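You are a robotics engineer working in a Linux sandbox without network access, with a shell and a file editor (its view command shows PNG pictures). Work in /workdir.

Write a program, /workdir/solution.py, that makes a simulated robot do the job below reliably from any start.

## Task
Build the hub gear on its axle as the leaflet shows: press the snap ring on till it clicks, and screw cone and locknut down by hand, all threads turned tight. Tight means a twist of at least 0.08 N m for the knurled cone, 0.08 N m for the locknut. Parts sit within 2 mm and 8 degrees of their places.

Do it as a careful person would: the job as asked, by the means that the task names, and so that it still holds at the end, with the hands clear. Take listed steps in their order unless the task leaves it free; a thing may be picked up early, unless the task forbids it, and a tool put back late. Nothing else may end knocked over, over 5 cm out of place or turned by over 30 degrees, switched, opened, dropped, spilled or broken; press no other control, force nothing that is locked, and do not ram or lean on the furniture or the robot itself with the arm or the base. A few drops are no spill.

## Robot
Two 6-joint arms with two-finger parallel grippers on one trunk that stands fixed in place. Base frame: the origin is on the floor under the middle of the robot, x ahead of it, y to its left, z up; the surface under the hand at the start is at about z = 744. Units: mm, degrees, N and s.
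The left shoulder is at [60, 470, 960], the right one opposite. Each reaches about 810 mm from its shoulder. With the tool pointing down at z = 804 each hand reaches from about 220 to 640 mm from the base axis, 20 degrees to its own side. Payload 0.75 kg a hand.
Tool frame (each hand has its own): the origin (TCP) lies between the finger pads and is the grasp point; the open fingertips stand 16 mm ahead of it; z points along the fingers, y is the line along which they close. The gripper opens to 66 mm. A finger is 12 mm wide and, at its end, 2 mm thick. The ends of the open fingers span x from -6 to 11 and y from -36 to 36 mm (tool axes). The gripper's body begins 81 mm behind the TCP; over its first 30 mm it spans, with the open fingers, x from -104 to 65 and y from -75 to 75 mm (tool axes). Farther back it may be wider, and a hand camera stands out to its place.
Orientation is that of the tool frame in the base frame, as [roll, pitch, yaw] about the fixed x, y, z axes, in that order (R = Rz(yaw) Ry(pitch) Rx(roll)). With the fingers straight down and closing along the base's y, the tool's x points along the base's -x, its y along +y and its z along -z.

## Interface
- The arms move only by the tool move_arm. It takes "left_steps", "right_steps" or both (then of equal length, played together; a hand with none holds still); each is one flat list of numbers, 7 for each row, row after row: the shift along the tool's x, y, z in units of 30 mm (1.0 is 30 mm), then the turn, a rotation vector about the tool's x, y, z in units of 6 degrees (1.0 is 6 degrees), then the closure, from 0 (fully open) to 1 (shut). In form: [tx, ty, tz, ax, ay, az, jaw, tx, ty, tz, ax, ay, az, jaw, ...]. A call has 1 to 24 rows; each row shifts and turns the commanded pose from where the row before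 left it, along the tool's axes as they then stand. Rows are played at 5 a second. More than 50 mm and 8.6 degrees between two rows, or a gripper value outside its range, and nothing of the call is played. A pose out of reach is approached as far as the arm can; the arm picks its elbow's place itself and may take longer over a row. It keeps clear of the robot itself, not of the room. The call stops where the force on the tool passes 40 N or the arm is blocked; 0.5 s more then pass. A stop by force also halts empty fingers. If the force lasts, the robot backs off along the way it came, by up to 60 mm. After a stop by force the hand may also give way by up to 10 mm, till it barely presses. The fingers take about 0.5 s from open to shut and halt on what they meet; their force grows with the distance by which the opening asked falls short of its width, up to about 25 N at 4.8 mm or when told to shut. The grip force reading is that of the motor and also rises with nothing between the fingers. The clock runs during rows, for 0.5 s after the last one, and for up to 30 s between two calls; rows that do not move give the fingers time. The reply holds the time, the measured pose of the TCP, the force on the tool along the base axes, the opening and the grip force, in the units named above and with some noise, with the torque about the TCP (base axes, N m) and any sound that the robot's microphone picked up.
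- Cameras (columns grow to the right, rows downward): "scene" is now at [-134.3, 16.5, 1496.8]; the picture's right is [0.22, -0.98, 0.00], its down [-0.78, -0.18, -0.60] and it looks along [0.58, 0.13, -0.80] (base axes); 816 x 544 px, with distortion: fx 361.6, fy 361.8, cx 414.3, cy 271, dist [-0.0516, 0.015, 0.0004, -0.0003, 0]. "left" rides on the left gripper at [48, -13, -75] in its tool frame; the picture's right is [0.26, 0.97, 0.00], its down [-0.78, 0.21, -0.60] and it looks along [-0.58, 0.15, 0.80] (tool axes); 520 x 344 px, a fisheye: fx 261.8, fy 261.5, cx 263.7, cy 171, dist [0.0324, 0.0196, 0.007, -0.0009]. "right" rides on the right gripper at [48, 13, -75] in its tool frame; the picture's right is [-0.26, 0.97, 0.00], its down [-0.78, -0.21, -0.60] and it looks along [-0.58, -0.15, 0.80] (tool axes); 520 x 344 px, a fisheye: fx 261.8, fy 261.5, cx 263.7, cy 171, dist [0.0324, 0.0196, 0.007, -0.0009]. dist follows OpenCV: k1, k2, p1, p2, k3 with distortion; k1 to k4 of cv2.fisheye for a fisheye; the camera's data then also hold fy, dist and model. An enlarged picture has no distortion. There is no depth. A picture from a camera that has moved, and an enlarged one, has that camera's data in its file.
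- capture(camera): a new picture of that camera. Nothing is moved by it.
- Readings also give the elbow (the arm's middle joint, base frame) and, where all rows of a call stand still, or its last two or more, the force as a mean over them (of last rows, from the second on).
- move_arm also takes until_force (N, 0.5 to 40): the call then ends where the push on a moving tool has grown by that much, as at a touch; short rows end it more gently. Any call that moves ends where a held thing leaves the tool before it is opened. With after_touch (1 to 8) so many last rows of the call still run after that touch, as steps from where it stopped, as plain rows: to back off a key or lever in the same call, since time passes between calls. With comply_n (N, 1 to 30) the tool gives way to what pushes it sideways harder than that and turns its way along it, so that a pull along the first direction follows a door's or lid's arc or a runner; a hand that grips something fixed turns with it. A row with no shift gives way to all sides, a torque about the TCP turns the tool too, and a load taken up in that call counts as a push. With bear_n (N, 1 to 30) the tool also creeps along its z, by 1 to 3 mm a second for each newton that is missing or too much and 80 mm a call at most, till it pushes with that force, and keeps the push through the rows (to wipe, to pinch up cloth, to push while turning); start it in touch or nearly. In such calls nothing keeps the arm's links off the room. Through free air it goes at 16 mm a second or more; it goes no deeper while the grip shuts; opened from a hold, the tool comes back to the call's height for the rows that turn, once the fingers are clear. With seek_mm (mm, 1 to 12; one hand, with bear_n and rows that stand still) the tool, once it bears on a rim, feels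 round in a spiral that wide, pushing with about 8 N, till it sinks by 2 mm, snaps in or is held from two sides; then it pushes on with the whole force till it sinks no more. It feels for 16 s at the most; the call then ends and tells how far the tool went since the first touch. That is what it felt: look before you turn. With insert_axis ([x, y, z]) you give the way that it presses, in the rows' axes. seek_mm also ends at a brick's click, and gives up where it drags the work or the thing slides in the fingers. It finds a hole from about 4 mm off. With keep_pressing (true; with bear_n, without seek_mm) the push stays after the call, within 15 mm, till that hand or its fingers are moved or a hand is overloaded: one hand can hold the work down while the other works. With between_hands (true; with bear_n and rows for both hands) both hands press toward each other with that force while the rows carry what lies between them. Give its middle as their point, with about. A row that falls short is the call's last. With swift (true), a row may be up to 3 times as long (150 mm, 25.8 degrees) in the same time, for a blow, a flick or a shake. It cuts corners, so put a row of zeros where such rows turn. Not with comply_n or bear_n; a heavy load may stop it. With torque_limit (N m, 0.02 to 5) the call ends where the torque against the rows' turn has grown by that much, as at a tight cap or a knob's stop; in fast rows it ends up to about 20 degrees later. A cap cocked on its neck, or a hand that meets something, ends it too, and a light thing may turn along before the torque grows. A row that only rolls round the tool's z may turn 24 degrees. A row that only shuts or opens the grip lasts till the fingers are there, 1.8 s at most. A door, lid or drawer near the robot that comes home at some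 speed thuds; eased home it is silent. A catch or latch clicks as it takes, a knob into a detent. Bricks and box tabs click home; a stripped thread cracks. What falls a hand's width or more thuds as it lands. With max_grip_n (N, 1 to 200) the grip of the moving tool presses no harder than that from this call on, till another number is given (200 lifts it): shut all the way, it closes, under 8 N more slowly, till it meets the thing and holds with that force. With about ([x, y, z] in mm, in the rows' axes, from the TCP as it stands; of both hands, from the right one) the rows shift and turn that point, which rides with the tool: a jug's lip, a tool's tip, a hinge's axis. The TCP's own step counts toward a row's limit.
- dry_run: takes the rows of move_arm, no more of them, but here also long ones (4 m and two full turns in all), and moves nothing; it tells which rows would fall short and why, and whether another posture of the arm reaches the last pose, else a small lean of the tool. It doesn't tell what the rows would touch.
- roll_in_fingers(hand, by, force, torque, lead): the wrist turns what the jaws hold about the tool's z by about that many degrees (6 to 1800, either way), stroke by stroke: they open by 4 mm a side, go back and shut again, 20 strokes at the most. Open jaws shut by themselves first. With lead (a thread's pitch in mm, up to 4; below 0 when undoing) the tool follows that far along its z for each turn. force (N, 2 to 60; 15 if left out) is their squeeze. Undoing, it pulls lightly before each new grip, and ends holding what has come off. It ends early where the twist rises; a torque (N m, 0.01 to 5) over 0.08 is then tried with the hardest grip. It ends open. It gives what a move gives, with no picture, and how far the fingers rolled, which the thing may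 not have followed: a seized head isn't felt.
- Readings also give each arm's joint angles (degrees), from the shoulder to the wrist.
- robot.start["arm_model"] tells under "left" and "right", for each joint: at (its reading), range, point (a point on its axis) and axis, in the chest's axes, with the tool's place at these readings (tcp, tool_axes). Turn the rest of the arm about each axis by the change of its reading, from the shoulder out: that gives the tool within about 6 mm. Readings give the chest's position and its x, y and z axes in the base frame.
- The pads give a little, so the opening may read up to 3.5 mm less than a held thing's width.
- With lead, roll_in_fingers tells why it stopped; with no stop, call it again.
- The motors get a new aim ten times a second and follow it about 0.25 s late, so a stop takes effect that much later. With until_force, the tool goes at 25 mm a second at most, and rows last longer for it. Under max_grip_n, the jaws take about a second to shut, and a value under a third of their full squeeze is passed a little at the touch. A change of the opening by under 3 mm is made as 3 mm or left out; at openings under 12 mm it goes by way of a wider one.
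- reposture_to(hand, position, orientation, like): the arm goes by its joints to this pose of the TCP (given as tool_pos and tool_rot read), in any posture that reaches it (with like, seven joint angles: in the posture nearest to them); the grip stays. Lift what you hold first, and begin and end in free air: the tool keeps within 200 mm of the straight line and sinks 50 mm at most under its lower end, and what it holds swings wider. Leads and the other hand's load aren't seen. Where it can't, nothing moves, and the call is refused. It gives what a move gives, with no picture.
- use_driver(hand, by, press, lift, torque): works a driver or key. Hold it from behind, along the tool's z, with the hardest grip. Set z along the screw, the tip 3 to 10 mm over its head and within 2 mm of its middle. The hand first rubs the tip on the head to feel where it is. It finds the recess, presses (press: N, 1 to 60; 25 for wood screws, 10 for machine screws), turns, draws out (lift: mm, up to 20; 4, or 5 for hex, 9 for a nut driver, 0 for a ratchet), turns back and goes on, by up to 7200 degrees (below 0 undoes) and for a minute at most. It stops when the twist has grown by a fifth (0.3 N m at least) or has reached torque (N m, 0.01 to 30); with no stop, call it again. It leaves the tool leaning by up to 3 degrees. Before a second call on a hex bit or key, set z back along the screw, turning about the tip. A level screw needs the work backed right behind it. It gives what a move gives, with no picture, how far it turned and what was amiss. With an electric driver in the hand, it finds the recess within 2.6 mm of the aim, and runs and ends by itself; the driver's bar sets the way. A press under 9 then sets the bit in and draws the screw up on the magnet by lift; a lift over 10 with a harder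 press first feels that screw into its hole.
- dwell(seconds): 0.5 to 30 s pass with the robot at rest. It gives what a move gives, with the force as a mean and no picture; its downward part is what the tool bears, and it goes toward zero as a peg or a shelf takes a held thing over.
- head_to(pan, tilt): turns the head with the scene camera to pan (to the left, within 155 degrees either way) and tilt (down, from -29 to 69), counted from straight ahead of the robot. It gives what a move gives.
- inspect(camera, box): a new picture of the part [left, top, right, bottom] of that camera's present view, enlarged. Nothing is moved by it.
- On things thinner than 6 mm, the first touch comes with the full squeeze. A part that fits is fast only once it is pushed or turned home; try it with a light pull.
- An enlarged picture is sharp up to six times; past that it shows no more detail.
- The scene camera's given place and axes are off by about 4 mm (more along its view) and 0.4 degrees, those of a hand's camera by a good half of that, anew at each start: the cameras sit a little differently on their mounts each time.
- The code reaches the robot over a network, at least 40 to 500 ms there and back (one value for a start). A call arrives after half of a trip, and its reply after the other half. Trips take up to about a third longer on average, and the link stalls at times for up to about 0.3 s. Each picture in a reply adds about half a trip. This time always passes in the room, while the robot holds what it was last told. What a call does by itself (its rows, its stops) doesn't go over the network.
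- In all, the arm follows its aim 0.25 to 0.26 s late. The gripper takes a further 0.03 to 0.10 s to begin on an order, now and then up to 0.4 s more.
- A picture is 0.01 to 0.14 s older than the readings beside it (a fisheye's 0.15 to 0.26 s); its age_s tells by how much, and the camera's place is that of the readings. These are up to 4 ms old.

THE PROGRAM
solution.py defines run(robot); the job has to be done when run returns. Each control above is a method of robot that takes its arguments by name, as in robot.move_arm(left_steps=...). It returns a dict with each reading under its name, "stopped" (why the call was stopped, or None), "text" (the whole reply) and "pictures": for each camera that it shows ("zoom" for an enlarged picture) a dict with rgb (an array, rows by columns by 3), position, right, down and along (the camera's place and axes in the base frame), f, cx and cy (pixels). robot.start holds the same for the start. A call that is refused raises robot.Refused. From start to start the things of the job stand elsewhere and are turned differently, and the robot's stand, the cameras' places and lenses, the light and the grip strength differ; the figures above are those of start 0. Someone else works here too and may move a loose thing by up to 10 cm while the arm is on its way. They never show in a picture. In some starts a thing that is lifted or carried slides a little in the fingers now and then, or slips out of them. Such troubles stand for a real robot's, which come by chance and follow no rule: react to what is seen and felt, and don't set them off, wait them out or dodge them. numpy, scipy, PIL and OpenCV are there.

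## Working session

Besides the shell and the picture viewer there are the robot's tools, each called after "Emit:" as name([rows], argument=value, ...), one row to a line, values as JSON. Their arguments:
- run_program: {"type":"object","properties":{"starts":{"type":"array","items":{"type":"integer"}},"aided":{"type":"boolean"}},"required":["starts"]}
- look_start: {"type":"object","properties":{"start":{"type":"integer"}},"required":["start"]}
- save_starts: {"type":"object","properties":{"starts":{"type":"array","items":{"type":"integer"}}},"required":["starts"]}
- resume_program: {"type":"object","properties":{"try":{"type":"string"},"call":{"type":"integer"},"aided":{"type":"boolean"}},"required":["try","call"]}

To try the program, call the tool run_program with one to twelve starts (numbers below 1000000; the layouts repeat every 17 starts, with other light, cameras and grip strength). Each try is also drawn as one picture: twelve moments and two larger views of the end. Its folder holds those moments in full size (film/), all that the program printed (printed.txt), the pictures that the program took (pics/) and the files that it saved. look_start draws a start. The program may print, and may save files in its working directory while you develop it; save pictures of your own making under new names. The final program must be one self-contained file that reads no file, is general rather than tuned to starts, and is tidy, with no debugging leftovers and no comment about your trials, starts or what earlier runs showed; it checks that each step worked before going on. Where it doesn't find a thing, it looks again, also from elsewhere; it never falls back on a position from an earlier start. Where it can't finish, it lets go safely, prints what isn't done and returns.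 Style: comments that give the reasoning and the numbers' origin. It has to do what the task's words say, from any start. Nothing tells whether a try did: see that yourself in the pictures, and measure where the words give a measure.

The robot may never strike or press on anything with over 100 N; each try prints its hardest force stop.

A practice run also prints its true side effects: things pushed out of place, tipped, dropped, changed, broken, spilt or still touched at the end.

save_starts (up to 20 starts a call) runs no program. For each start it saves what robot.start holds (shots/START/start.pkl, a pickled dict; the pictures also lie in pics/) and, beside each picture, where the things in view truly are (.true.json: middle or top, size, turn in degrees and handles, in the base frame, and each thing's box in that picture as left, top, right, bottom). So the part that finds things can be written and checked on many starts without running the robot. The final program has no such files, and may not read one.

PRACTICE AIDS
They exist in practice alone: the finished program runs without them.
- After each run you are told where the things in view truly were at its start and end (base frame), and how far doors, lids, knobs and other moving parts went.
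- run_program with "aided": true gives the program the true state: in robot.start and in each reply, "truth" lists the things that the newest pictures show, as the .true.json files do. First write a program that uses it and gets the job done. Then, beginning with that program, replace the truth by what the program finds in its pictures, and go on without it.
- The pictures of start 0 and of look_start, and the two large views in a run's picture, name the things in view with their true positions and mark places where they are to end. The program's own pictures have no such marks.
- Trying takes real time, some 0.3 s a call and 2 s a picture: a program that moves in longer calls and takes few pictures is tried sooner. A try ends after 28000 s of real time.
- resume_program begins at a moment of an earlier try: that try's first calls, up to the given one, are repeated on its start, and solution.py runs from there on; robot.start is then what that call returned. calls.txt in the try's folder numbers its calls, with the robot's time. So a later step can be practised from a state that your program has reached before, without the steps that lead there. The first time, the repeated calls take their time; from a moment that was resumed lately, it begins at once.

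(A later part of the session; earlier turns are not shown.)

View /workdir/runs/059_start86/film.png

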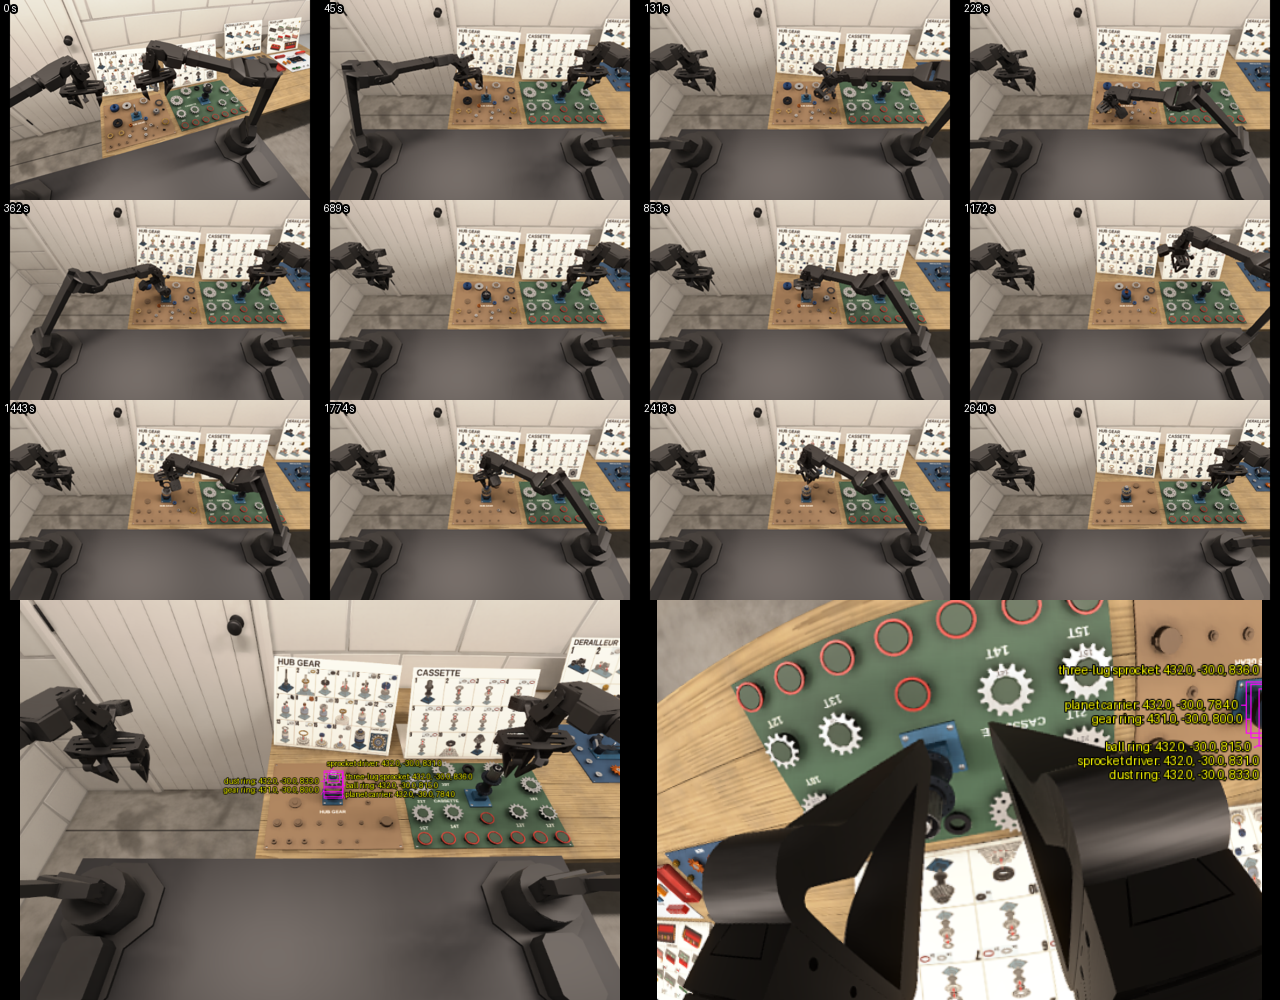

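```bash
cd /workdir && ls runs/059_start86 runs/059_start86/film && sed -n 1,420p solution.py
```

```text
runs/059_start86:
calls.txt
film
film.png
pics
printed.txt
solution.py

runs/059_start86/film:
00_0s.png
01_45s.png
02_131s.png
03_228s.png
04_362s.png
05_689s.png
06_853s.png
07_1172s.png
08_1443s.png
09_1774s.png
10_2418s.png
11_2640s.png
"""Builds the hub gear on its axle, in the leaflet's order.

The arms are soft and lie degrees from where they are read, while the parts fit with a few tenths
of a mm. So the program first calibrates both arms on the axle stand. It then measures every part
in the fingers and every seat with the camera of the hand that does the job, and looks at each
part again after letting go. After any trouble it frees its hands, searches the bench and goes on.
"""

import math
from copy import copy
from functools import cache
from itertools import permutations, product

import cv2
import numpy as np
from scipy.optimize import least_squares
from scipy.spatial import ConvexHull
from scipy.spatial.transform import Rotation

# ---------------------------------------------------------------------------------------------
# Frames. Lengths are in mm, angles in degrees; a pose is a 4 x 4 matrix.
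# ---------------------------------------------------------------------------------------------

DEG = math.pi / 180
UP = np.array([0.0, 0.0, 1.0])


def rot(vector):
    return cv2.Rodrigues(np.asarray(vector, float) * DEG)[0]


def rotvec(matrix):
    return Rotation.from_matrix(matrix).as_rotvec() / DEG


def rot_y(angle):
    return rot([0, angle, 0])


def rot_z(angle):
    return rot([0, 0, angle])


def pose(position=(0, 0, 0), rotation=None):
    T = np.eye(4)
    T[:3, 3] = position
    if rotation is not None:
        T[:3, :3] = rotation
    return T


def inverse(T):
    return pose(-T[:3, :3].T @ T[:3, 3], T[:3, :3].T)


def apply(T, points):
    return np.asarray(points, float) @ T[:3, :3].T + T[:3, 3]


def shifted(T, shift):
    return pose(T[:3, 3] + shift, T[:3, :3])


def turned(T, vector, about):
    """T turned by a rotation vector (base axes) about a point."""
    R = rot(vector)
    return pose(about + R @ (T[:3, 3] - about), R @ T[:3, :3])


def unlikeness(poses, T):
    """About the square of the angle (in radians) by which each of the poses is turned from T."""
    return 3 - (poses[..., :3, :3] * T[:3, :3]).sum((-1, -2))


def unit(v):
    return v / (np.linalg.norm(v, axis=-1, keepdims=True) + 1e-12)


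def norm(v):
    return float(np.linalg.norm(v))


def wrap(angle, period=360.0):
    return (angle + period / 2) % period - period / 2


def heading(v):
    return math.atan2(v[1], v[0]) / DEG


def polar(radius, angle, z=0.0):
    return np.array([radius * math.cos(angle * DEG), radius * math.sin(angle * DEG), z])


def lean_of(T):
    return math.acos(np.clip(T[2, 2], -1, 1)) / DEG


def yaw_of(T):
    return math.atan2(T[1, 0] - T[0, 1], T[0, 0] + T[1, 1]) / DEG


# ---------------------------------------------------------------------------------------------
# Seeing. Each thing is a wire model; its pose is found by laying the wires on the picture's
# edges. This needs no colour thresholds, so the light and the cameras' colour casts matter little.
# ---------------------------------------------------------------------------------------------

CHANCE = 0.25  # how well a wrong pose's edges match at best, on average


class Shape:
    """Edges to look for, and the solids that can hide them, in the thing's own frame."""

    def __init__(self):
        self.points, self.tangents = np.zeros((0, 3)), np.zeros((0, 3))
        self.tags = np.zeros(0, int)
        self.barrels, self.tubes, self.blocks = [], [], []

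    def _edge(self, points, tangents, tag):
        self.points = np.vstack([self.points, points])
        self.tangents = np.vstack([self.tangents, unit(tangents)])
        self.tags = np.append(self.tags, np.full(len(points), tag))
        return self

    def circle(self, radius, z, at=(0, 0), tag=0, span=(0, 360), step=1.0):
        count = max(6, int(np.clip(2 * math.pi * radius / step, 28, 120) * (span[1] - span[0]) / 360))
        a = (span[0] + (np.arange(count) + 0.5) / count * (span[1] - span[0])) * DEG
        c, s = np.cos(a), np.sin(a)
        return self._edge(np.stack([at[0] + radius * c, at[1] + radius * s, 0 * a + z], 1),
                          np.stack([-s, c, 0 * a], 1), tag)

    def line(self, a, b, tag=0, step=1.0):
        a, b = np.asarray(a, float), np.asarray(b, float)
        count = max(1, int(round(norm(b - a) / step)))
        t = (np.arange(count)[:, None] + 0.5) / count
        return self._edge(a + t * (b - a), np.tile(b - a, (count, 1)), tag)

    def outline(self, corners, z, tag=0, step=1.0):
        for a, b in zip(corners, np.roll(corners, -1, 0)):
            self.line([a[0], a[1], z], [b[0], b[1], z], tag, step)
        return self

    def barrel(self, radius, z0, z1, at=(0, 0), tag=0):
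        """A cylinder's two side contours, which depend on where it is seen from."""
        self.barrels.append((radius, z0, z1, np.asarray(at, float), tag))
        return self

    def tube(self, inner, outer, z0, z1, at=(0, 0)):
        self.tubes.append((inner, outer, z0, z1, np.asarray(at, float)))
        return self

    def block(self, corners):
        """A convex solid, kept as its faces' planes."""
        self.blocks.append(ConvexHull(np.asarray(corners, float)).equations)
        return self

    def prism(self, corners, z0, z1):
        return self.block([[x, y, z] for x, y in corners for z in (z0, z1)])

    def add(self, other, T):
        """Take in another shape that stands upright at T, but for its tagged edges."""
        plain, z = other.tags == 0, T[2, 3]
        self._edge(apply(T, other.points[plain]), other.tangents[plain] @ T[:3, :3].T, 0)
        self.barrels += [(r, z0 + z, z1 + z, apply(T, [*at, 0])[:2], 0)
                         for r, z0, z1, at, tag in other.barrels if not tag]
        self.tubes += [(r0, r1, z0 + z, z1 + z, apply(T, [*at, 0])[:2]) for r0, r1, z0, z1, at in other.tubes]
        self.blocks += [planes @ inverse(T) for planes in other.blocks]
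        return self

    def edges(self, eye):
        points, tangents, tags = [self.points], [self.tangents], [self.tags]
        for radius, z0, z1, at, tag in self.barrels:
            way = eye[:2] - at
            if norm(way) > 1.2 * radius:
                count = int(np.clip((z1 - z0) / 0.8, 3, 30))
                z = z0 + (np.arange(count) + 0.5) / count * (z1 - z0)
                for side in (-1, 1):
                    foot = polar(radius, heading(way) + side * math.acos(radius / norm(way)) / DEG)
                    points.append(foot + [at[0], at[1], 0] + z[:, None] * UP)
                    tangents.append(np.tile(UP, (count, 1)))
                    tags.append(np.full(count, tag))
        return np.vstack(points), np.vstack(tangents), np.concatenate(tags)

    def holds(self, points):
        """Which points lie more than a mm deep in one of the solids."""
        held = np.zeros(len(points), bool)
        for inner, outer, z0, z1, at in self.tubes:
            r, z = np.linalg.norm(points[:, :2] - at, axis=1), points[:, 2]
            held |= (r > inner + (inner > 0)) & (r < outer - 1) & (z > z0 + 1) & (z < z1 - 1)
        for planes in self.blocks:
            held |= (points @ planes[:, :3].T + planes[:, 3]).max(1) < -1
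        return held

    def hides(self, points, eye, grow):
        """Which points lie behind one of the solids, these being grown by so many mm."""
        way = eye - points
        hidden = np.zeros(len(points), bool)
        rise = np.where(np.abs(way[:, 2]) < 1e-6, 1e-6, way[:, 2])
        for inner, outer, z0, z1, at in self.tubes:
            ta, tb = (z0 - grow - points[:, 2]) / rise, (z1 + grow - points[:, 2]) / rise
            t0, t1 = np.maximum(np.minimum(ta, tb), 0), np.minimum(np.maximum(ta, tb), 1)
            p, w = points[:, :2] - at, way[:, :2]
            nearest = np.minimum(np.maximum(-(p * w).sum(1) / ((w * w).sum(1) + 1e-9), t0), t1)
            r0, r1, least = (np.linalg.norm(p + t[:, None] * w, axis=1) for t in (t0, t1, nearest))
            hidden |= (t0 < t1) & (least < outer + grow) & (np.maximum(r0, r1) > inner - grow - (inner == 0))
        for planes in self.blocks:
            out, rate = points @ planes[:, :3].T + planes[:, 3] - grow, way @ planes[:, :3].T
            t = -out / np.where(np.abs(rate) < 1e-9, 1e-9, rate)
            hidden |= np.where(rate < 0, t, 0).max(1).clip(0) < np.where(rate >= 0, t, 1).min(1).clip(None, 1)
        return hidden


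class View:
    """An enlarged picture (it has no distortion) with the pose that its camera is taken to have."""

    def __init__(self, picture, camera=None):
        self.camera = camera_pose(picture) if camera is None else camera
        self.f, self.centre = picture["f"], np.array([picture["cx"], picture["cy"]])
        self.rgb = np.asarray(picture["rgb"], np.float32)
        self.size = np.array(self.rgb.shape[1::-1])
        # The square root evens out the contrast of dark and of bright parts.
        self.image = cv2.GaussianBlur(16 * np.sqrt(self.rgb + 8), (0, 0), 0.8)
        self._fields = {}

    def project(self, points):
        p = (np.asarray(points, float) - self.camera[:3, 3]) @ self.camera[:3, :3]
        return self.f * p[..., :2] / np.maximum(p[..., 2:], 1.0) + self.centre

    def ray(self, pixel):
        return self.camera[:3, :3] @ np.append((np.asarray(pixel) - self.centre) / self.f, 1)

    def on_level(self, pixel, z):
        way = self.ray(pixel)
        return self.camera[:3, 3] + way * (z - self.camera[2, 3]) / way[2]

    def scale(self, point):
        """Pixels per mm at a point."""
        return self.f / max(1.0, (point - self.camera[:3, 3]) @ self.camera[:3, 2])

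    def inside(self, pixels, margin=3):
        return ((pixels > margin) & (pixels < self.size - 1 - margin)).all(-1)

    def sample(self, pixels, image=None):
        pixels = np.asarray(pixels, np.float32)
        flat = pixels.reshape(len(pixels), -1, 2)
        got = cv2.remap(self.image if image is None else image, flat[..., 0], flat[..., 1],
                        cv2.INTER_LINEAR, borderMode=cv2.BORDER_REPLICATE)
        return got.reshape(pixels.shape[:-1] + (-1,))

    def field(self, shrink):
        if shrink not in self._fields:
            small = cv2.resize(self.image, None, fx=1 / shrink, fy=1 / shrink, interpolation=cv2.INTER_AREA)
            self._fields[shrink] = edge_field(small)
        return self._fields[shrink]

    def visible(self, shape, T, others=(), tags=None):
        """The shape's edge points (base frame) that nothing hides, with their tangents."""
        eye = apply(inverse(T), self.camera[:3, 3])
        points, tangents, tag = shape.edges(eye)
        keep = ~shape.hides(points, eye, -0.08)
        if tags is not None:
            keep &= np.isin(tag, tags)
        points, tangents, tag = apply(T, points[keep]), tangents[keep] @ T[:3, :3].T, tag[keep]
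        keep = (points - self.camera[:3, 3]) @ self.camera[:3, 2] > 10
        for other, place, grow in others:
            back = inverse(place)
            keep &= ~other.hides(apply(back, points), apply(back, self.camera[:3, 3]), grow)
        return points[keep], tangents[keep], tag[keep]

    def normals(self, points, tangents):
        pixels = self.project(points)
        along = unit(self.project(points + 0.1 * tangents) - pixels)
        return pixels, np.stack([-along[:, 1], along[:, 0]], 1)


def camera_pose(picture):
    u, _, vt = np.linalg.svd(np.stack([picture[k] for k in ("right", "down", "along")], 1))
    return pose(picture["position"], u @ vt)


def edge_field(image, floor=2.5):
    """Each pixel's edge direction as a doubled angle, so that dark-to-light and light-to-dark
    count alike. Its length saturates, so a faint true edge counts about as much as a glaring one."""
    gx, gy = (cv2.Sobel(image, cv2.CV_32F, *d, scale=1 / 8) for d in ((1, 0), (0, 1)))
    xx, yy, xy = (gx * gx).mean(2), (gy * gy).mean(2), (gx * gy).mean(2)
    return np.dstack([xx - yy, 2 * xy]) / (xx + yy + floor ** 2)[..., None]


def doubled(normals):
    return np.stack([normals[:, 0] ** 2 - normals[:, 1] ** 2, 2 * normals[:, 0] * normals[:, 1]], 1)


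def slide_scores(field, pixels, normals, reach):
    """How well the edges fit for every shift of up to so many pixels."""
    low = np.floor(pixels.min(0)).astype(int)
    cell = np.round(pixels - low).astype(int)
    pattern = np.zeros((cell[:, 1].max() + 1, cell[:, 0].max() + 1, 2), np.float32)
    np.add.at(pattern, (cell[:, 1], cell[:, 0]), doubled(normals) / len(pixels))
    move = np.float32([[1, 0, reach - low[0]], [0, 1, reach - low[1]]])
    window = cv2.warpAffine(field, move, (pattern.shape[1] + 2 * reach, pattern.shape[0] + 2 * reach),
                            flags=cv2.INTER_NEAREST)
    return cv2.matchTemplate(window, pattern, cv2.TM_CCORR)


def slide(view, shape, guesses, reach_mm, others=(), tags=None, shrink=2):
    """The best of the guessed poses, each shifted across the line of sight to where it fits best.
    The edges' evidence is summed, or a pose would win merely by hiding those that do not fit."""
    best = (-np.inf, guesses[0])
    for T in guesses:
        points, tangents, _ = view.visible(shape, T, others, tags)
        if len(points) < 8:
            continue
        middle = points.mean(0)
        scale = view.scale(middle)
        reach = int(reach_mm * scale / shrink) + 1
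        pixels, normals = view.normals(points, tangents)
        keep = view.inside(pixels, -reach * shrink)
        if keep.sum() < 8:
            continue
        scores = slide_scores(view.field(shrink), (pixels[keep] + 0.5) / shrink - 0.5, normals[keep], reach)
        row, column = np.unravel_index(scores.argmax(), scores.shape)
        total = (scores[row, column] - CHANCE) * keep.sum()
        if total > best[0]:
            best = (total, shifted(T, view.camera[:3, :2] @ [column - reach, row - reach] * shrink / scale))
    return best[1]


def matches(view, shape, T, others=()):
    """For each edge point in view, how well an edge of the picture runs along it (from -1 to 1), and its pixel."""
    pixels, normals = view.normals(*view.visible(shape, T, others)[:2])
    keep = view.inside(pixels)
    if keep.sum() < 8:
        return np.zeros(1), np.zeros((1, 2))
    shrink = 1 if view.scale(T[:3, 3]) < 5 else 2
    found = view.sample((pixels[keep] + 0.5) / shrink - 0.5, view.field(shrink))
    return (found * doubled(normals[keep])).sum(1), pixels[keep]


def agreement(view, shape, T, others=()):
    """About 0.8 for a right pose."""
    return float(matches(view, shape, T, others)[0].mean())


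def evidence(view, shape, T, others=()):
    return float((matches(view, shape, T, others)[0] - CHANCE).sum())


def nearest_edges(view, pixels, normals, reach):
    """Along each normal: the offset of the likeliest edge, and that edge's strength."""
    steps = np.arange(-math.ceil(reach) - 2, math.ceil(reach) + 2.1, 0.5)
    along = np.stack([normals[:, 1], -normals[:, 0]], 1)
    line = pixels[:, None] + steps[None, :, None] * normals[:, None]
    profile = sum(view.sample(line + k * along[:, None]) for k in (-1.5, 0, 1.5)) / 3
    slope = np.sqrt(((profile[:, 2:] - profile[:, :-2]) ** 2).mean(2))
    steps, mid = steps[2:-2], slope[:, 1:-1]
    peak = (mid >= slope[:, :-2]) & (mid > slope[:, 2:])
    merit = peak * mid / (mid + 6) * np.exp(-0.5 * (steps / (0.7 * reach)) ** 2)
    k, rows = merit.argmax(1), np.arange(len(pixels))
    a, b, c = slope[rows, k], slope[rows, k + 1], slope[rows, k + 2]
    offset = steps[k] + 0.25 * np.clip((a - c) / np.minimum(a - 2 * b + c, -1e-6), -1, 1)
    return offset, b * peak[rows, k]


class Fit:
    """A fitted pose, with the share and the number of the edge points that were found."""

    def __init__(self, T, share=0.0, count=0):
        self.T, self.share, self.count = T, share, count


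def spread(shift, lean, yaw, height=None):
    """The information matrix of a guess with these standard deviations."""
    return np.diag(1 / np.array([shift, shift, shift if height is None else height, lean, lean, yaw]) ** 2)


def pose_step(T, start):
    """From one pose to another: the shift of its origin, then the turn about that (base axes)."""
    return np.append(T[:3, 3] - start[:3, 3], rotvec(T[:3, :3] @ start[:3, :3].T))


def stepped(T, step):
    return pose(T[:3, 3] + step[:3], rot(step[3:]) @ T[:3, :3])


def refine(sights, shape, T, prior, expected=None, tags=None, reaches=(8, 5, 3, 3, 2, 2)):
    """Robust least squares of a shape's pose on the edges in one or more (view, hiders) pairs.
    The prior is the information matrix of the expected pose."""
    expected = T if expected is None else expected
    fit = Fit(T)
    for reach in reaches:
        rows, offsets, strengths = [], [], []
        for view, others in sights:
            points, tangents, _ = view.visible(shape, T, others, tags)
            pixels, normals = view.normals(points, tangents)
            keep = view.inside(pixels)
            if keep.any():
                points, pixels, normals = points[keep], pixels[keep], normals[keep]
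                offset, strength = nearest_edges(view, pixels, normals, reach)
                rate = np.stack([((view.project(points + 0.01 * e) - pixels) * normals).sum(1) / 0.01
                                 for e in np.eye(3)], 1)
                rows.append(np.hstack([rate, np.cross(points - T[:3, 3], rate) * DEG]))
                offsets.append(offset)
                strengths.append(strength)
        if sum(map(len, rows)) < 8:
            return Fit(T)
        J, offset, strength = np.vstack(rows), np.concatenate(offsets), np.concatenate(strengths)
        # Neighbouring points share their errors (bevels, glints), so one counts as 1.5 px.
        trust = strength ** 2 / (strength ** 2 + 2.5 ** 2) / 1.5 ** 2
        step = np.zeros(6)
        for _ in range(4):
            weight = trust * np.clip(1 - ((offset - J @ step) / (0.9 * reach)) ** 2, 0, 1) ** 2
            info = J.T @ (J * weight[:, None])
            step = np.linalg.solve(info + prior, J.T @ (weight * offset) - prior @ pose_step(T, expected))
        T = stepped(T, step)
        found = (np.abs(offset - J @ step) < 1.0) & (strength > 1.5)
        fit = Fit(T, float(found.mean()), int(found.sum()))
    return fit


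# ---------------------------------------------------------------------------------------------
```

```bash
cd /workdir && sed -n 420,900p solution.py
```

```text
# ---------------------------------------------------------------------------------------------
# The kit. Sizes were measured in calibrated close-ups. A part's frame has its origin in the
# middle of its underside and z along its axis.
# ---------------------------------------------------------------------------------------------

AXLE_TOP, AXLE_RADIUS, SUN_TOP = 116.0, 4.75, 54.0
PIN_CIRCLE = 16.8
PAWL = np.array([(7.55, -3.34), (7.55, -0.61), (-4.41, 3.27), (-7.42, 1.98), (-7.42, -2.03), (-5.42, -3.34)])
POCKET = np.array([(7.8, 13.77), (7.8, 17.0), (-4.5, 21.0), (-7.81, 19.58), (-7.81, 15.21), (-5.64, 13.77)])
POCKET_RADIUS = 17.45        # where the pawl's outline has equal play on all sides of the pocket
PLATE = 1  # the tag of the edges on the stand's base plate


def rectangle(a, b):
    return np.array([[a, b], [-a, b], [-a, -b], [a, -b]], float)


def teeth(count, root, tip, root_width, tip_width, phase=0.0):
    corners = ((root, -root_width), (tip, -tip_width), (tip, tip_width), (root, root_width))
    return np.array([polar(r, phase + k * 360 / count + w / 2 / r / DEG)[:2]
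                     for k in range(count) for r, w in corners])


def axle_shape():
    s = Shape().outline(rectangle(31.84, 31.84), 3.9, PLATE, 2).prism(rectangle(31.84, 31.84), 0, 3.9)
    for corner in rectangle(25, 25):
        s.circle(3.96, 5.05, corner, PLATE)
    s.prism(rectangle(13.9, 17.8), 0, 24).circle(13.1, 25.8, tag=PLATE).tube(0, 13.1, 23, 25.8)
    s.circle(9.35, 43).barrel(9.35, 29, 43).tube(0, 9.35, 24, 43)
    s.outline(teeth(21, 7.6, 9.28, 1.78, 0.86, -90), SUN_TOP, step=1.2).tube(0, 9.1, 43, SUN_TOP)
    s.barrel(4.68, 57, 92).tube(0, 4.68, 43, AXLE_TOP - 0.9)
    return s.circle(4.08, AXLE_TOP, step=0.6).barrel(4.74, 97, 114)


def cage_shape():
    s = Shape().circle(15.35, 5).circle(9.63, 5).circle(15.35, 1.46).circle(9.63, 1.46).tube(9.63, 15.35, 1.46, 5)
    for k in range(10):
        s.circle(2.27, 5, polar(12.5, 36 * k)[:2], tag=1)
    return s


def carrier_shape():
    s = Shape().circle(28.89, 9.7).circle(9.7, 10).circle(28.89, 0.5).circle(9.7, 0.5)
    s.barrel(28.89, 1, 9).tube(9.7, 28.89, 0.5, 10)
    for k in range(3):
        s.circle(3.13, 10, polar(PIN_CIRCLE, 90 + 120 * k)[:2], step=0.5)
    return s


def pin_shape():
    s = Shape().circle(2.11, 20).circle(3.02, 19).circle(3.02, 0.9).circle(2.11, 0).barrel(3.02, 1, 19)
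    return s.tube(0, 3.02, 0.9, 19).tube(0, 2.11, 0, 20)


def planet_shape():
    s = Shape().circle(3.82, 10, step=0.5).circle(3.2, 9.37).tube(3.2, 8.4, 0, 9.37).tube(3.82, 7.3, 0, 10)
    return s.outline(teeth(21, 7.45, 8.54, 1.66, 1.3), 10, tag=1, step=0.6).barrel(9.08, 1, 9, tag=1)


def gear_ring_shape():
    s = Shape().circle(29, 17).circle(29, 0.5).barrel(29, 1, 16).circle(24, 22).circle(24, 17)
    s.circle(11.3, 22).circle(11.3, 17).circle(5.92, 17).tube(5.92, 29, 0.5, 17).tube(11.3, 24, 10, 22)
    return s.outline(POCKET, 22, step=0.5).outline(-POCKET, 22, step=0.5)


def pawl_shape():
    after = unit(np.roll(PAWL, -1, 0) - PAWL) @ [[0, 1], [-1, 0]]
    before = np.roll(after, 1, 0)
    face = PAWL + 0.4 * (after + before) / (1 + (after * before).sum(1))[:, None]  # inside its bevel
    s = Shape().outline(face, 13, step=0.6).outline(PAWL, 12.55, step=0.6).outline(PAWL, 0.83, step=0.7)
    for x, y in PAWL:
        s.line([x, y, 1], [x, y, 12.3])
    return s.block([(*corner, z) for corners, z in ((PAWL, 0.83), (PAWL, 12.55), (face, 13)) for corner in corners])


def clutch_shape():
    s = Shape().circle(4.96, 12, step=0.6).circle(11.04, 0.86).barrel(11.04, 1, 8)
    s.tube(4.96, 11.04, 0.86, 8).tube(4.96, 7.53, 0, 12)
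    for a in range(0, 360, 90):
        R = rot_z(a)
        s.circle(11.04, 12, span=(a - 15, a + 15), step=0.6).circle(7.53, 12, span=(a + 26, a + 64), step=0.6)
        s.circle(11.04, 8.05, span=(a + 18, a + 72), step=0.6)
        s.prism([(R @ [x, y, 0])[:2] for x in (6, 10.5) for y in (-3.17, 3.17)], 1, 12)
        for y in (-3.17, 3.17):
            s.line(R @ [7, y, 12], R @ [10.5, y, 12], step=0.5).line(R @ [10.57, y, 12], R @ [10.57, y, 8.2], step=0.7)
    return s


def ball_ring_shape():
    s = Shape().circle(29, 15.8).circle(29, 0.5).barrel(29, 1, 15).circle(21, 18).circle(16.5, 18)
    return s.circle(16.1, 15).circle(9.55, 15).tube(9.55, 29, 0.5, 15).tube(16.5, 21, 10, 18)


def driver_shape():
    s = Shape().circle(4.92, 22, step=0.6).circle(21.06, 12).circle(21.06, 8).barrel(17.25, 12.5, 20.5)
    s.circle(9.1, 0.8).circle(4.92, 0.6)
    s.tube(4.9, 9.1, 0.8, 8).tube(4.9, 21.06, 8, 12).tube(4.9, 15, 12, 22).tube(4.9, 17.25, 12, 21)
    for a in (90, 210, 330):
        R = rot_z(a)
        s.circle(16.35, 22, span=(a + 13, a + 107)).circle(17.25, 21.1, span=(a + 13, a + 107))
        s.circle(17.25, 12, span=(a + 13, a + 107)).line(R @ [15.09, -3.25, 22], R @ [15.09, 3.25, 22], step=0.4)
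        for y in (-3.25, 3.25):
            s.line(R @ [15.09, y, 22], R @ [16, y, 22], step=0.3)
            s.line(R @ [16.97, y, 21], R @ [16.97, y, 12.5], step=0.8)
    return s


def dust_ring_shape():
    return Shape().circle(27, 3).circle(17.34, 3).circle(27, 0).tube(17.34, 27, 0, 3)


def sprocket_shape():
    s = Shape().tube(17.55, 22.67, 0, 3)
    for k in range(13):
        R, between = rot_z(180 + k * 360 / 13), rot_z(180 + (k + 0.5) * 360 / 13)
        s.line(R @ [29.2, -1.83, 3], R @ [29.2, 1.83, 3], step=0.8)
        s.line(between @ [22.67, -0.8, 3], between @ [22.67, 0.8, 3])
        s.prism([(R @ [x, side * y, 0])[:2] for x, y in ((22, 2.9), (29.2, 1.83)) for side in (-1, 1)], 0, 3)
        for side in (-1, 1):
            s.line(R @ [29.2, side * 1.83, 3], R @ [24.78, side * 2.54, 3], step=0.8)
    for a in (90, 210, 330):
        R = rot_z(a)
        s.circle(17.55, 3, span=(a + 10, a + 110)).line(R @ [15.45, -2.77, 3], R @ [15.45, 2.77, 3], step=0.3)
        for y in (-2.77, 2.77):
            s.line(R @ [15.45, y, 3], R @ [17.2, y, 3], step=0.3)
    return s


def snap_ring_shape():
    s = Shape().circle(17.57, 2.8).circle(20.15, 2.8).circle(17.52, 0.55).circle(20.24, 0.55)
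    return s.tube(17.57, 20.15, 0.55, 2.8)


def cone_shape():
    s = Shape().circle(11.86, 9).circle(5.39, 9, step=0.6).circle(4.97, 8.56)
    return s.circle(12.16, 1.4).barrel(12.21, 2, 8).tube(4.97, 11.86, 1.4, 8.56).tube(5.39, 11.86, 1.4, 9)


def nut_shape():
    corners = np.array([polar(9.87, 60 * k)[:2] for k in range(6)])
    s = Shape().circle(5.76, 8, step=0.6).circle(4.97, 7.25).outline(corners, 0.4).tube(4.97, 8.54, 0.4, 7.25)
    for k, (x, y) in enumerate(corners):
        R = rot_z(60 * k + 30)
        s.line([x, y, 1], [x, y, 7], step=0.7).line(R @ [8.54, -2.3, 8], R @ [8.54, 2.3, 8], step=0.5)
        s.circle(8.86, 8, span=(60 * k - 13, 60 * k + 13), step=0.6)
        s.prism([(R @ [u, v, 0])[:2] for u, v in ((6, 3.4), (6, -3.4), (8.54, 4.9), (8.54, -4.9))], 0.4, 7.3)
    return s


class Grip:
    """The hand's bearing in the part's frame, the width between the fingers, the point between
    them, by how much the line along which they close slopes, and how far they reach past the point."""

    def __init__(self, bearing, width, point=(0, 0), slope=0, past=0):
        self.bearing, self.width, self.point, self.slope, self.past = bearing, width, point, slope, past


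def all_round(width, count=60, first=0.0, past=0):
    return [Grip(first + k * 360 / count, width, past=past) for k in range(count)]


def circles(*profile):
    """Points on the circles that have these radii and heights."""
    return [polar(r, a, z) for r, z in profile for a in range(0, 360, 15)]


class Kind:
    """A kind of part.
    period: its look repeats every so many degrees about its axis (0: it is round).
    turn: it may be built in turned by any multiple of this.
    face: the ring (inner radius, outer radius, height) that shows its tone from above.
    tip: how high over its underside the fingers end when they hold it.
    posts: upright cylinders (x, y, radius, top) that hold it, for keeping clear of it.
    falls: the attitudes in which it can lie when it has toppled.
    rims: its outermost points, if it is no plain tube."""

    def __init__(self, name, count, shape, radius, height, period, turn, tone, face, tip, grips, posts=None, falls=(),
                 rims=None):
        self.name, self.count, self.shape, self.radius, self.height = name, count, shape, radius, height
        self.period, self.turn, self.tone, self.face, self.tip, self.grips = period, turn, tone, face, tip, grips
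        self.posts, self.falls = np.array(posts or [(0, 0, radius, height)], float), falls
        self.rims = np.array(rims or circles(*product((radius, min(tube[0] for tube in shape.tubes)), (0, height))))

    def middle(self, T):
        return apply(T, [0, 0, self.height / 2])

    def lowest(self, T):
        return apply(T, self.rims)[:, 2].min()


ON_SIDE, ON_HEAD = rot([90, 0, 0]), rot([180, 0, 0])
AXLE = axle_shape()
CAGE = Kind("ball cage", 2, cage_shape(), 15.4, 6, 36, 36, "brass", (10, 15, 5), 1.5, all_round(30.7))
CARRIER = Kind("planet carrier", 1, carrier_shape(), 29, 10, 120, 120, "black", (11, 28, 10), 3, all_round(58),
               falls=[ON_SIDE, ON_HEAD])
PIN = Kind("planet pin", 3, pin_shape(), 3, 20, 0, 6, "steel", (0, 2.6, 20), 12.5, all_round(6), falls=[ON_SIDE])
PLANET = Kind("planet gear", 3, planet_shape(), 9.1, 10, 360 / 21, 6, "steel", (4, 8, 10), 3.3, all_round(17),
              falls=[ON_SIDE])
GEAR_RING = Kind("gear ring", 1, gear_ring_shape(), 29, 22, 180, 180, "blue", (12, 28, 19), 8, all_round(58),
                 [(0, 0, 29, 17), (0, 0, 24, 22)], [ON_SIDE, ON_HEAD])
# Only the first two grips, square on its ends, take a pawl into its pocket. The others serve to
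# move it: on its sides, along its back (which slants by 18 degrees) when it lies on that, or
# sloping where the axle is in the way. From a sloping grip it squares up to the pads.
PAWL_GRIPS = ([Grip(bearing, 14.95, (0, -1.3)) for bearing in (90, 270)]
              + [Grip(bearing, 6.5, (-3, -0.1)) for bearing in (0, 180)]
              + [Grip(bearing, 15.9, (0, -1.3)) for bearing in (72, 252)]
              + [Grip(bearing, 16, (0, -1.3), slope) for slope in (-22, 22) for bearing in (90, 270)])
PAWL_KIND = Kind("pawl", 2, pawl_shape(), 8.2, 13, 360, 360, "black", (0, 4, 8), 7.6, PAWL_GRIPS,
                 [(-4.3, -0.1, 3.7, 13), (0, -0.8, 3.2, 13), (5, -1.7, 3, 13)],
                 [ON_SIDE, ON_SIDE.T @ rot_z(18), ON_HEAD], [(x, y, z) for x, y in PAWL for z in (0, 13)])
CLUTCH = Kind("bronze clutch", 1, clutch_shape(), 11, 12, 90, 90, "bronze", (5.5, 10.5, 10), 4.7, all_round(22),
              falls=[ON_SIDE, ON_HEAD])
BALL_RING = Kind("ball ring", 1, ball_ring_shape(), 29, 18, 0, 6, "steel", (11, 28, 16), 7, all_round(58),
                 [(0, 0, 29, 16), (0, 0, 21, 18)], [ON_SIDE, ON_HEAD])
# The driver is held by its flange, which the fingers meet first whichever way up it is. It does
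# not stay on its side: from a lean of up to 73 degrees it falls upright, from more onto its head.
DRIVER = Kind("sprocket driver", 1, driver_shape(), 21, 22, 120, 120, "steel", (6, 17, 21), 10, all_round(42.1, past=2),
              [(0, 0, 21, 12), (0, 0, 17.2, 22)], [rot([71, 0, 0]) @ rot_z(a) for a in (0, 40, 80)] + [ON_HEAD],
              circles((4.9, 0), (9.1, 0), (21, 8), (21, 12), (17.2, 22)))
DUST_RING = Kind("dust ring", 1, dust_ring_shape(), 27, 3, 0, 6, "black", (18, 26.5, 3), -0.7, all_round(54))
# With 13 teeth, each finger meets a tooth only where the grip lies a quarter of a pitch off one.
SPROCKET = Kind("three-lug sprocket", 1, sprocket_shape(), 29, 3, 360, 120, "steel", (17.5, 24, 3), -0.7,
                all_round(57, 26, 90 + 90 / 13))
SNAP_RING = Kind("snap ring", 1, snap_ring_shape(), 20.25, 3, 0, 6, "brass", (17.6, 20.2, 2.5), -0.7, all_round(40.6))
CONE = Kind("knurled cone", 1, cone_shape(), 12.2, 9, 0, 6, "blue", (5.5, 11.8, 9), 3.6, all_round(24.3),
            falls=[ON_SIDE])
NUT = Kind("locknut", 1, nut_shape(), 9.8, 8, 60, 60, "steel", (5.7, 8.8, 8), 3, all_round(17, 6, 30), falls=[ON_SIDE])
KINDS = (CAGE, CARRIER, PIN, PLANET, GEAR_RING, PAWL_KIND, CLUTCH, BALL_RING, DRIVER, DUST_RING, SPROCKET,
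         SNAP_RING, CONE, NUT)
SLIM = (PIN, PAWL_KIND)  # these cannot lean on the mat: they stand upright or they lie

# The kit's mat is one piece with the axle stand and the pegs that parts are laid out on. In the
# axle's frame: its extent in x and y, and for each peg the kind it is for, x, y, the radius and
# height of its seat, and the radius and height of its stub.
MAT = ((-183, 143), (-197, 197))
PEGS = [(CAGE, -98, 168, 13.5, 6, 9.3, 9), (CAGE, -98, 105, 13.5, 6, 9.3, 9), (CARRIER, -23, 118, 14, 4, 9.3, 9),
        (PIN, -160, 170, 8.5, 4, 0, 0), (PIN, -160, 127, 8.5, 4, 0, 0), (PIN, -160, 83.5, 8.5, 4, 0, 0),
        (PLANET, -161, 32, 6.3, 4, 2.7, 9), (PLANET, -161, -18, 6.3, 4, 2.7, 9), (PLANET, -161, -68, 6.3, 4, 2.7, 9),
        (CLUTCH, -98, 41.5, 8, 4, 4.3, 9), (CONE, -98, -22, 9, 4, 4.3, 9), (NUT, -98, -84, 7, 4, 4.3, 9),
        (DRIVER, -26, -112, 8.5, 4, 4.3, 12), (DUST_RING, 59, -165, 21, 8, 16.8, 11),
        (SPROCKET, 105, -70, 21, 10, 14.7, 13), (SNAP_RING, -98, -160, 18, 10, 17.2, 12.5)]

PADS = np.array([3.65, 0.0, 16.0])  # midway between the middles of the 10 mm wide fingertips (tool frame)


def fingers_shape(width):
    """Both fingers at this opening, with the edges that their own camera shows cleanly. They are
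    toed in by 5.5 degrees, so they grip with their very ends."""
    s = Shape()
    for side in (-1, 1):
        end, middle, root = (np.array([[x, side * (width / 2 + y), z] for x, y in corners]) for z, corners in (
            (16, ((-1.4, 0), (8.7, 0), (8.7, 1), (-1.4, 1))),
            (-30, ((-17.9, 4.4), (24.1, 4.4), (17.6, 22.6), (-17.9, 19.6))),
            (-50, ((-24.5, 6.4), (34, 6.4), (28, 28), (-24.5, 28)))))
        s.block(np.vstack([end, middle])).block(np.vstack([middle, root])).line(end[0], end[1], step=0.5)
        for k in (0, 2):
            s.line(end[k], end[k] + 0.8 * (middle[k] - end[k]), step=0.7)
    return s


# ---------------------------------------------------------------------------------------------
# The arms. Link lengths and joint ranges are those of robot.start["arm_model"]. Joints are
# counted waist, shoulder, elbow, forearm roll, wrist pitch, wrist roll, as for the right arm.
# ---------------------------------------------------------------------------------------------

UPPER_ARM, FOREARM, HAND, CRANK = 305.85, 300.0, 199.8, 11.228
SHOULDERS = {"left": np.array([60.0, 470.0, 960.0]), "right": np.array([60.0, -470.0, 960.0])}
OPENING = 66.0
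RUN_UP = 27.0  # a fine approach begins so far over its goal
# By how much each joint trails its aim, whichever way it moves; refined while the arm works.
FRICTION = np.array([0.2, 0.75, 0.4, 0.06, 0.06, 0.2])
STIFFNESS = np.array([50, 290, 250, 11, 42, 11])  # N m/rad, from how far the joints give under a push


def forward(side, q):
    fore = rot_z(q[0]) @ rot_y(q[1] + q[2])
    wrist = SHOULDERS[side] + rot_z(q[0]) @ rot_y(q[1] + CRANK)[:, 2] * UPPER_ARM + fore[:, 2] * FOREARM
    R = fore @ rot_z(q[3]) @ rot_y(q[4]) @ rot_z(q[5])
    return pose(wrist + HAND * R[:, 2], R)


def joints(side, T):
    """The elbow-up joint angles for one tool pose or many; NaN where it is out of reach."""
    x, y, z = np.moveaxis(T[..., :3, 3] - HAND * T[..., :3, 2] - SHOULDERS[side], -1, 0)
    cosine = (x * x + y * y + z * z - UPPER_ARM ** 2 - FOREARM ** 2) / (2 * UPPER_ARM * FOREARM)
    bend, waist = np.arccos(np.where(np.abs(cosine) > 1, np.nan, cosine)), np.arctan2(y, x)
    upper = np.arctan2(np.hypot(x, y), z) - np.arctan2(FOREARM * np.sin(bend), UPPER_ARM + FOREARM * cosine)
    cw, sw, cp, sp = (f(a)[..., None] for a in (waist, upper + bend) for f in (np.cos, np.sin))
    out, across, up = cw * T[..., 0, :3] + sw * T[..., 1, :3], cw * T[..., 1, :3] - sw * T[..., 0, :3], T[..., 2, :3]
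    down, along = cp * out - sp * up, sp * out + cp * up  # the tool's axes as the forearm sees them
    return np.stack([waist, upper - CRANK * DEG, bend + CRANK * DEG, np.arctan2(across[..., 2], down[..., 2]),
                     np.arccos(np.clip(along[..., 2], -1, 1)), np.arctan2(along[..., 1], -along[..., 0])], -1) / DEG


def room(q):
    """Degrees left to the nearest joint limit. The elbow stays bent, so that it can still correct,
    and the wrist stays off its singular straight pose."""
    low, high = np.array([-170, -100, 22, -165, 15, -168]), np.array([170, 67, 170, 165, 120, 168])
    return np.nan_to_num(np.minimum(q - low, high - q).min(-1), nan=-1.0)


def loads(q):
    """The levers that gravity has on the shoulder, elbow and wrist pitch, each about 1 at most."""
    fore = rot_y(q[1] + q[2])
    hand = (fore @ rot_z(q[3]) @ rot_y(q[4]))
    wrist = hand[1, 1] * hand[0, 2] - hand[0, 1] * hand[1, 2]
    elbow = fore[0, 2] + 0.25 * hand[0, 2]
    return np.array([0, 0.6 * math.sin((q[1] + CRANK) * DEG) + 0.4 * elbow, elbow,
                     fore[1, 2] * hand[0, 2] - fore[0, 2] * hand[1, 2], wrist, 0])


def to_pixels(picture, points):
    """Where points, given in the camera's own axes, fall in its plain picture."""
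    x, y, z = np.asarray(points, float).T
    k = picture["dist"]
    if picture.get("model") == "fisheye":
        t = np.arctan2(np.hypot(x, y), z)
        stretch = t * (1 + k[0] * t ** 2 + k[1] * t ** 4 + k[2] * t ** 6 + k[3] * t ** 8) / (np.hypot(x, y) + 1e-9)
    else:
        r2 = (x * x + y * y) / z ** 2
        stretch = (1 + k[0] * r2 + k[1] * r2 ** 2) / z
    return np.stack([picture["f"] * x * stretch + picture["cx"], picture["f"] * y * stretch + picture["cy"]], 1)


def box_around(picture, camera, points, margin):
    """The box of the plain picture that holds these points with a margin (mm), or None."""
    local = apply(inverse(camera), np.atleast_2d(points))
    if local[:, 2].min() < 15:
        return None
    pixels = to_pixels(picture, np.vstack([local + margin * np.array(d) for d in
                                           ((1, 0, 0), (-1, 0, 0), (0, 1, 0), (0, -1, 0))]))
    size = np.array(picture["rgb"].shape[1::-1])
    low, high = np.clip(pixels.min(0), 0, size), np.clip(pixels.max(0), 0, size)
    return [int(round(v)) for v in (*low, *high)] if (high - low).min() > 10 else None


class Trouble(Exception):
    """A step did not work out."""


class Arm:
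    """One arm. Its poses are true ones: the readings, corrected by the calibration. The joints are
    soft, so each aim is set ahead by the sag and the friction that the joint will trail by."""

    def __init__(self, robot, side):
        self.robot, self.side = robot, side
        self.lens = robot.start["pictures"][side]
        model = robot.start["arm_model"][side]
        start = pose(robot.start[side + "_tool_pos"], np.array(model["tool_axes"]).T)
        self.given_mount = inverse(start) @ camera_pose(self.lens)
        self.errors = np.zeros(15)  # joint offsets (6), flex under gravity (3), camera mount (6)
        self.trail = np.stack([np.zeros(6), FRICTION], 1)
        self.doubt = np.tile(np.diag([0.2, 0.1]) ** 2, (6, 1, 1))
        self.sticking = 0.5  # by how many mm more the waist trails in the small steps of a fine approach
        self.opening, self.heard, self.stop = OPENING, "", ""  # stop: why its last move was cut short
        self.part = self.held = None  # what it holds, and that thing's pose in the tool frame
        self.rest_pose = pose([300, 0.92 * SHOULDERS[side][1], 1010], rot_y(180))
        self.read(robot.start)
        self.restart()

    def read(self, reply):
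        self.reply = reply
        R = Rotation.from_euler("xyz", reply[self.side + "_tool_rot"], degrees=True).as_matrix()
        q = joints(self.side, pose(reply[self.side + "_tool_pos"], R))
        self.q = self.q if np.isnan(q).any() else q
        self.width = reply[self.side + "_gripper_width"]
        self.twist = -float(R[:, 2] @ reply[self.side + "_torque"])  # against rolling clockwise
        self.heard += str(reply.get("heard") or "")

    def bend(self, q, errors=None):
        errors = self.errors if errors is None else errors
        return errors[:6] + loads(q) * [0, errors[6], errors[7], errors[8], errors[8], 0]

    def mount(self, errors=None):
        errors = self.errors if errors is None else errors
        return self.given_mount @ pose(errors[9:12], rot(errors[12:15]))

    def true_pose(self, q, errors=None):
        return forward(self.side, q + self.bend(q, errors))

    @property
    def tool(self):
        return self.true_pose(self.q)

    @property
    def camera(self):
        return self.tool @ self.mount()

    def fingers(self, grow):
        """The fingers as a hider. Their pads give, so on a part they stand wider than they read."""
        return fingers_shape(self.width + 1.3 * (self.part is not None)), self.tool, grow

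    def hiders(self, grow):
        load = [] if self.part is None else [(self.part.kind.shape, self.tool @ self.held, 0.7)]
        return [self.fingers(grow)] + load

    def outline(self, width):
        """Points on the hand and on what it holds (tool frame)."""
        points = hand_points(width)
        return points if self.part is None else np.vstack([points, apply(self.held, self.part.kind.rims)])

    def readings_for(self, T):
        q = joints(self.side, T)
        return q - self.bend(q - self.bend(q))

    def sag(self, q):
        return loads(q) * [0, 1.5, 0.5, 0.0, 0.0, 0] + self.trail[:, 0]

    def learn(self, before):
        """A Kalman step on the sag and the friction of each joint that has just moved freely. The
        robot's own inverse kinematics scatters the joints by 0.05 to 0.2 degrees."""
        miss = self.q - self.want
        for j, scatter in enumerate((0.05, 0.12, 0.2, 0.12, 0.2, 0.15)):
            moved = (self.q[j] - before[j]) * self.way[j]
            if moved > 0.4:
                h = np.array([1.0, -self.way[j]])
                P = self.doubt[j] + np.diag([0.01 + 0.002 * min(moved, 20), 0.003]) ** 2
                gain = P @ h / (h @ P @ h + scatter ** 2)
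                self.trail[j] += gain * np.clip(miss[j], -0.6, 0.6)
                self.doubt[j] = P - np.outer(gain, h @ P)

    def rates(self, q, point):
        """By how many mm a point of the tool moves for a degree of each joint."""
        here = apply(self.true_pose(q), point)
        return np.stack([apply(self.true_pose(q + 0.1 * e), point) - here for e in np.eye(6)], 1) / 0.1

    def bearing_down(self, q, point, force):
        """Where to aim the joints so that, held up at q, a point of the tool pushes straight down.
        Merely aiming lower would also push outward, with more than half of that force."""
        return q - force * self.rates(q, point)[2] / 1000 / DEG ** 2 / STIFFNESS

    def send(self, aims, opening=None, rest=0, **options):
        """Run the motors' aim through these poses, then rest for so many rows."""
        self.opening = self.opening if opening is None else opening
        rows = []
        for aim in aims:
            whole = pose_step(aim, self.aim)
            for left in range(int(max(norm(whole[:3]) / 49, norm(whole[3:]) / 8.4)) + 1, 0, -1):
                # The robot rounds each row to 0.1 mm and 0.01 degrees; so is it here, to keep count.
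                step = pose_step(inverse(self.aim) @ aim, np.eye(4)) / left
                shift, turn = step[:3].round(1), step[3:].round(2)
                rows.append([*(shift / 30), *(turn / 6)])
                self.aim = self.aim @ pose(shift, rot(turn))
        rows += [[0.0] * 6] * rest
        closure = float(np.clip(1 - self.opening / OPENING, 0, 1))
        for k in range(0, len(rows), 24):
            steps = [float(v) for row in rows[k:k + 24] for v in (*row, closure)]
            self.read(self.robot.move_arm(**{self.side + "_steps": steps}, **options))
            self.stop = str(self.reply["stopped"]) if aims else self.stop
            if self.reply["stopped"]:
                self.restart()
                raise Trouble(f"the {self.side} arm was stopped: {self.reply['stopped']}")

    def lead(self, q):
        """The aim that brings the joints from where they were last wanted to these readings."""
        # A waist that is to stay gets no lead, or it would creep on.
        moving = np.abs(q - self.want) > [0.06, 0.01, 0.01, 0.01, 0.01, 0.01]
        self.way, self.want = np.where(moving, np.sign(q - self.want), self.way * [0, 1, 1, 1, 1, 1]), q
        return forward(self.side, q - self.sag(q) + self.trail[:, 1] * self.way)

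    def restart(self):
        """At the start and after a stop, the robot's aim is the pose that it measures."""
        self.want, self.way, self.aim = self.q, np.zeros(6), forward(self.side, self.q)

    def room(self, T):
        return room(joints(self.side, T) - self.errors[:6])

    def astray(self):
        """A pose beyond a joint's range changes the robot's aim without a word; it shows as a miss."""
        miss = pose_step(self.tool, self.wanted)
        return norm(miss[:3]) > 14 or norm(miss[3:]) > 4

    @property
    def wanted(self):
        return self.true_pose(self.want)

    def line(self, goal, start=None, step=30.0):
        """Joint readings along a straight line."""
        start = self.wanted if start is None else start
        way = pose_step(goal, start)
        count = int(max(norm(way[:3]) / step, norm(way[3:]) / 6)) + 1
```

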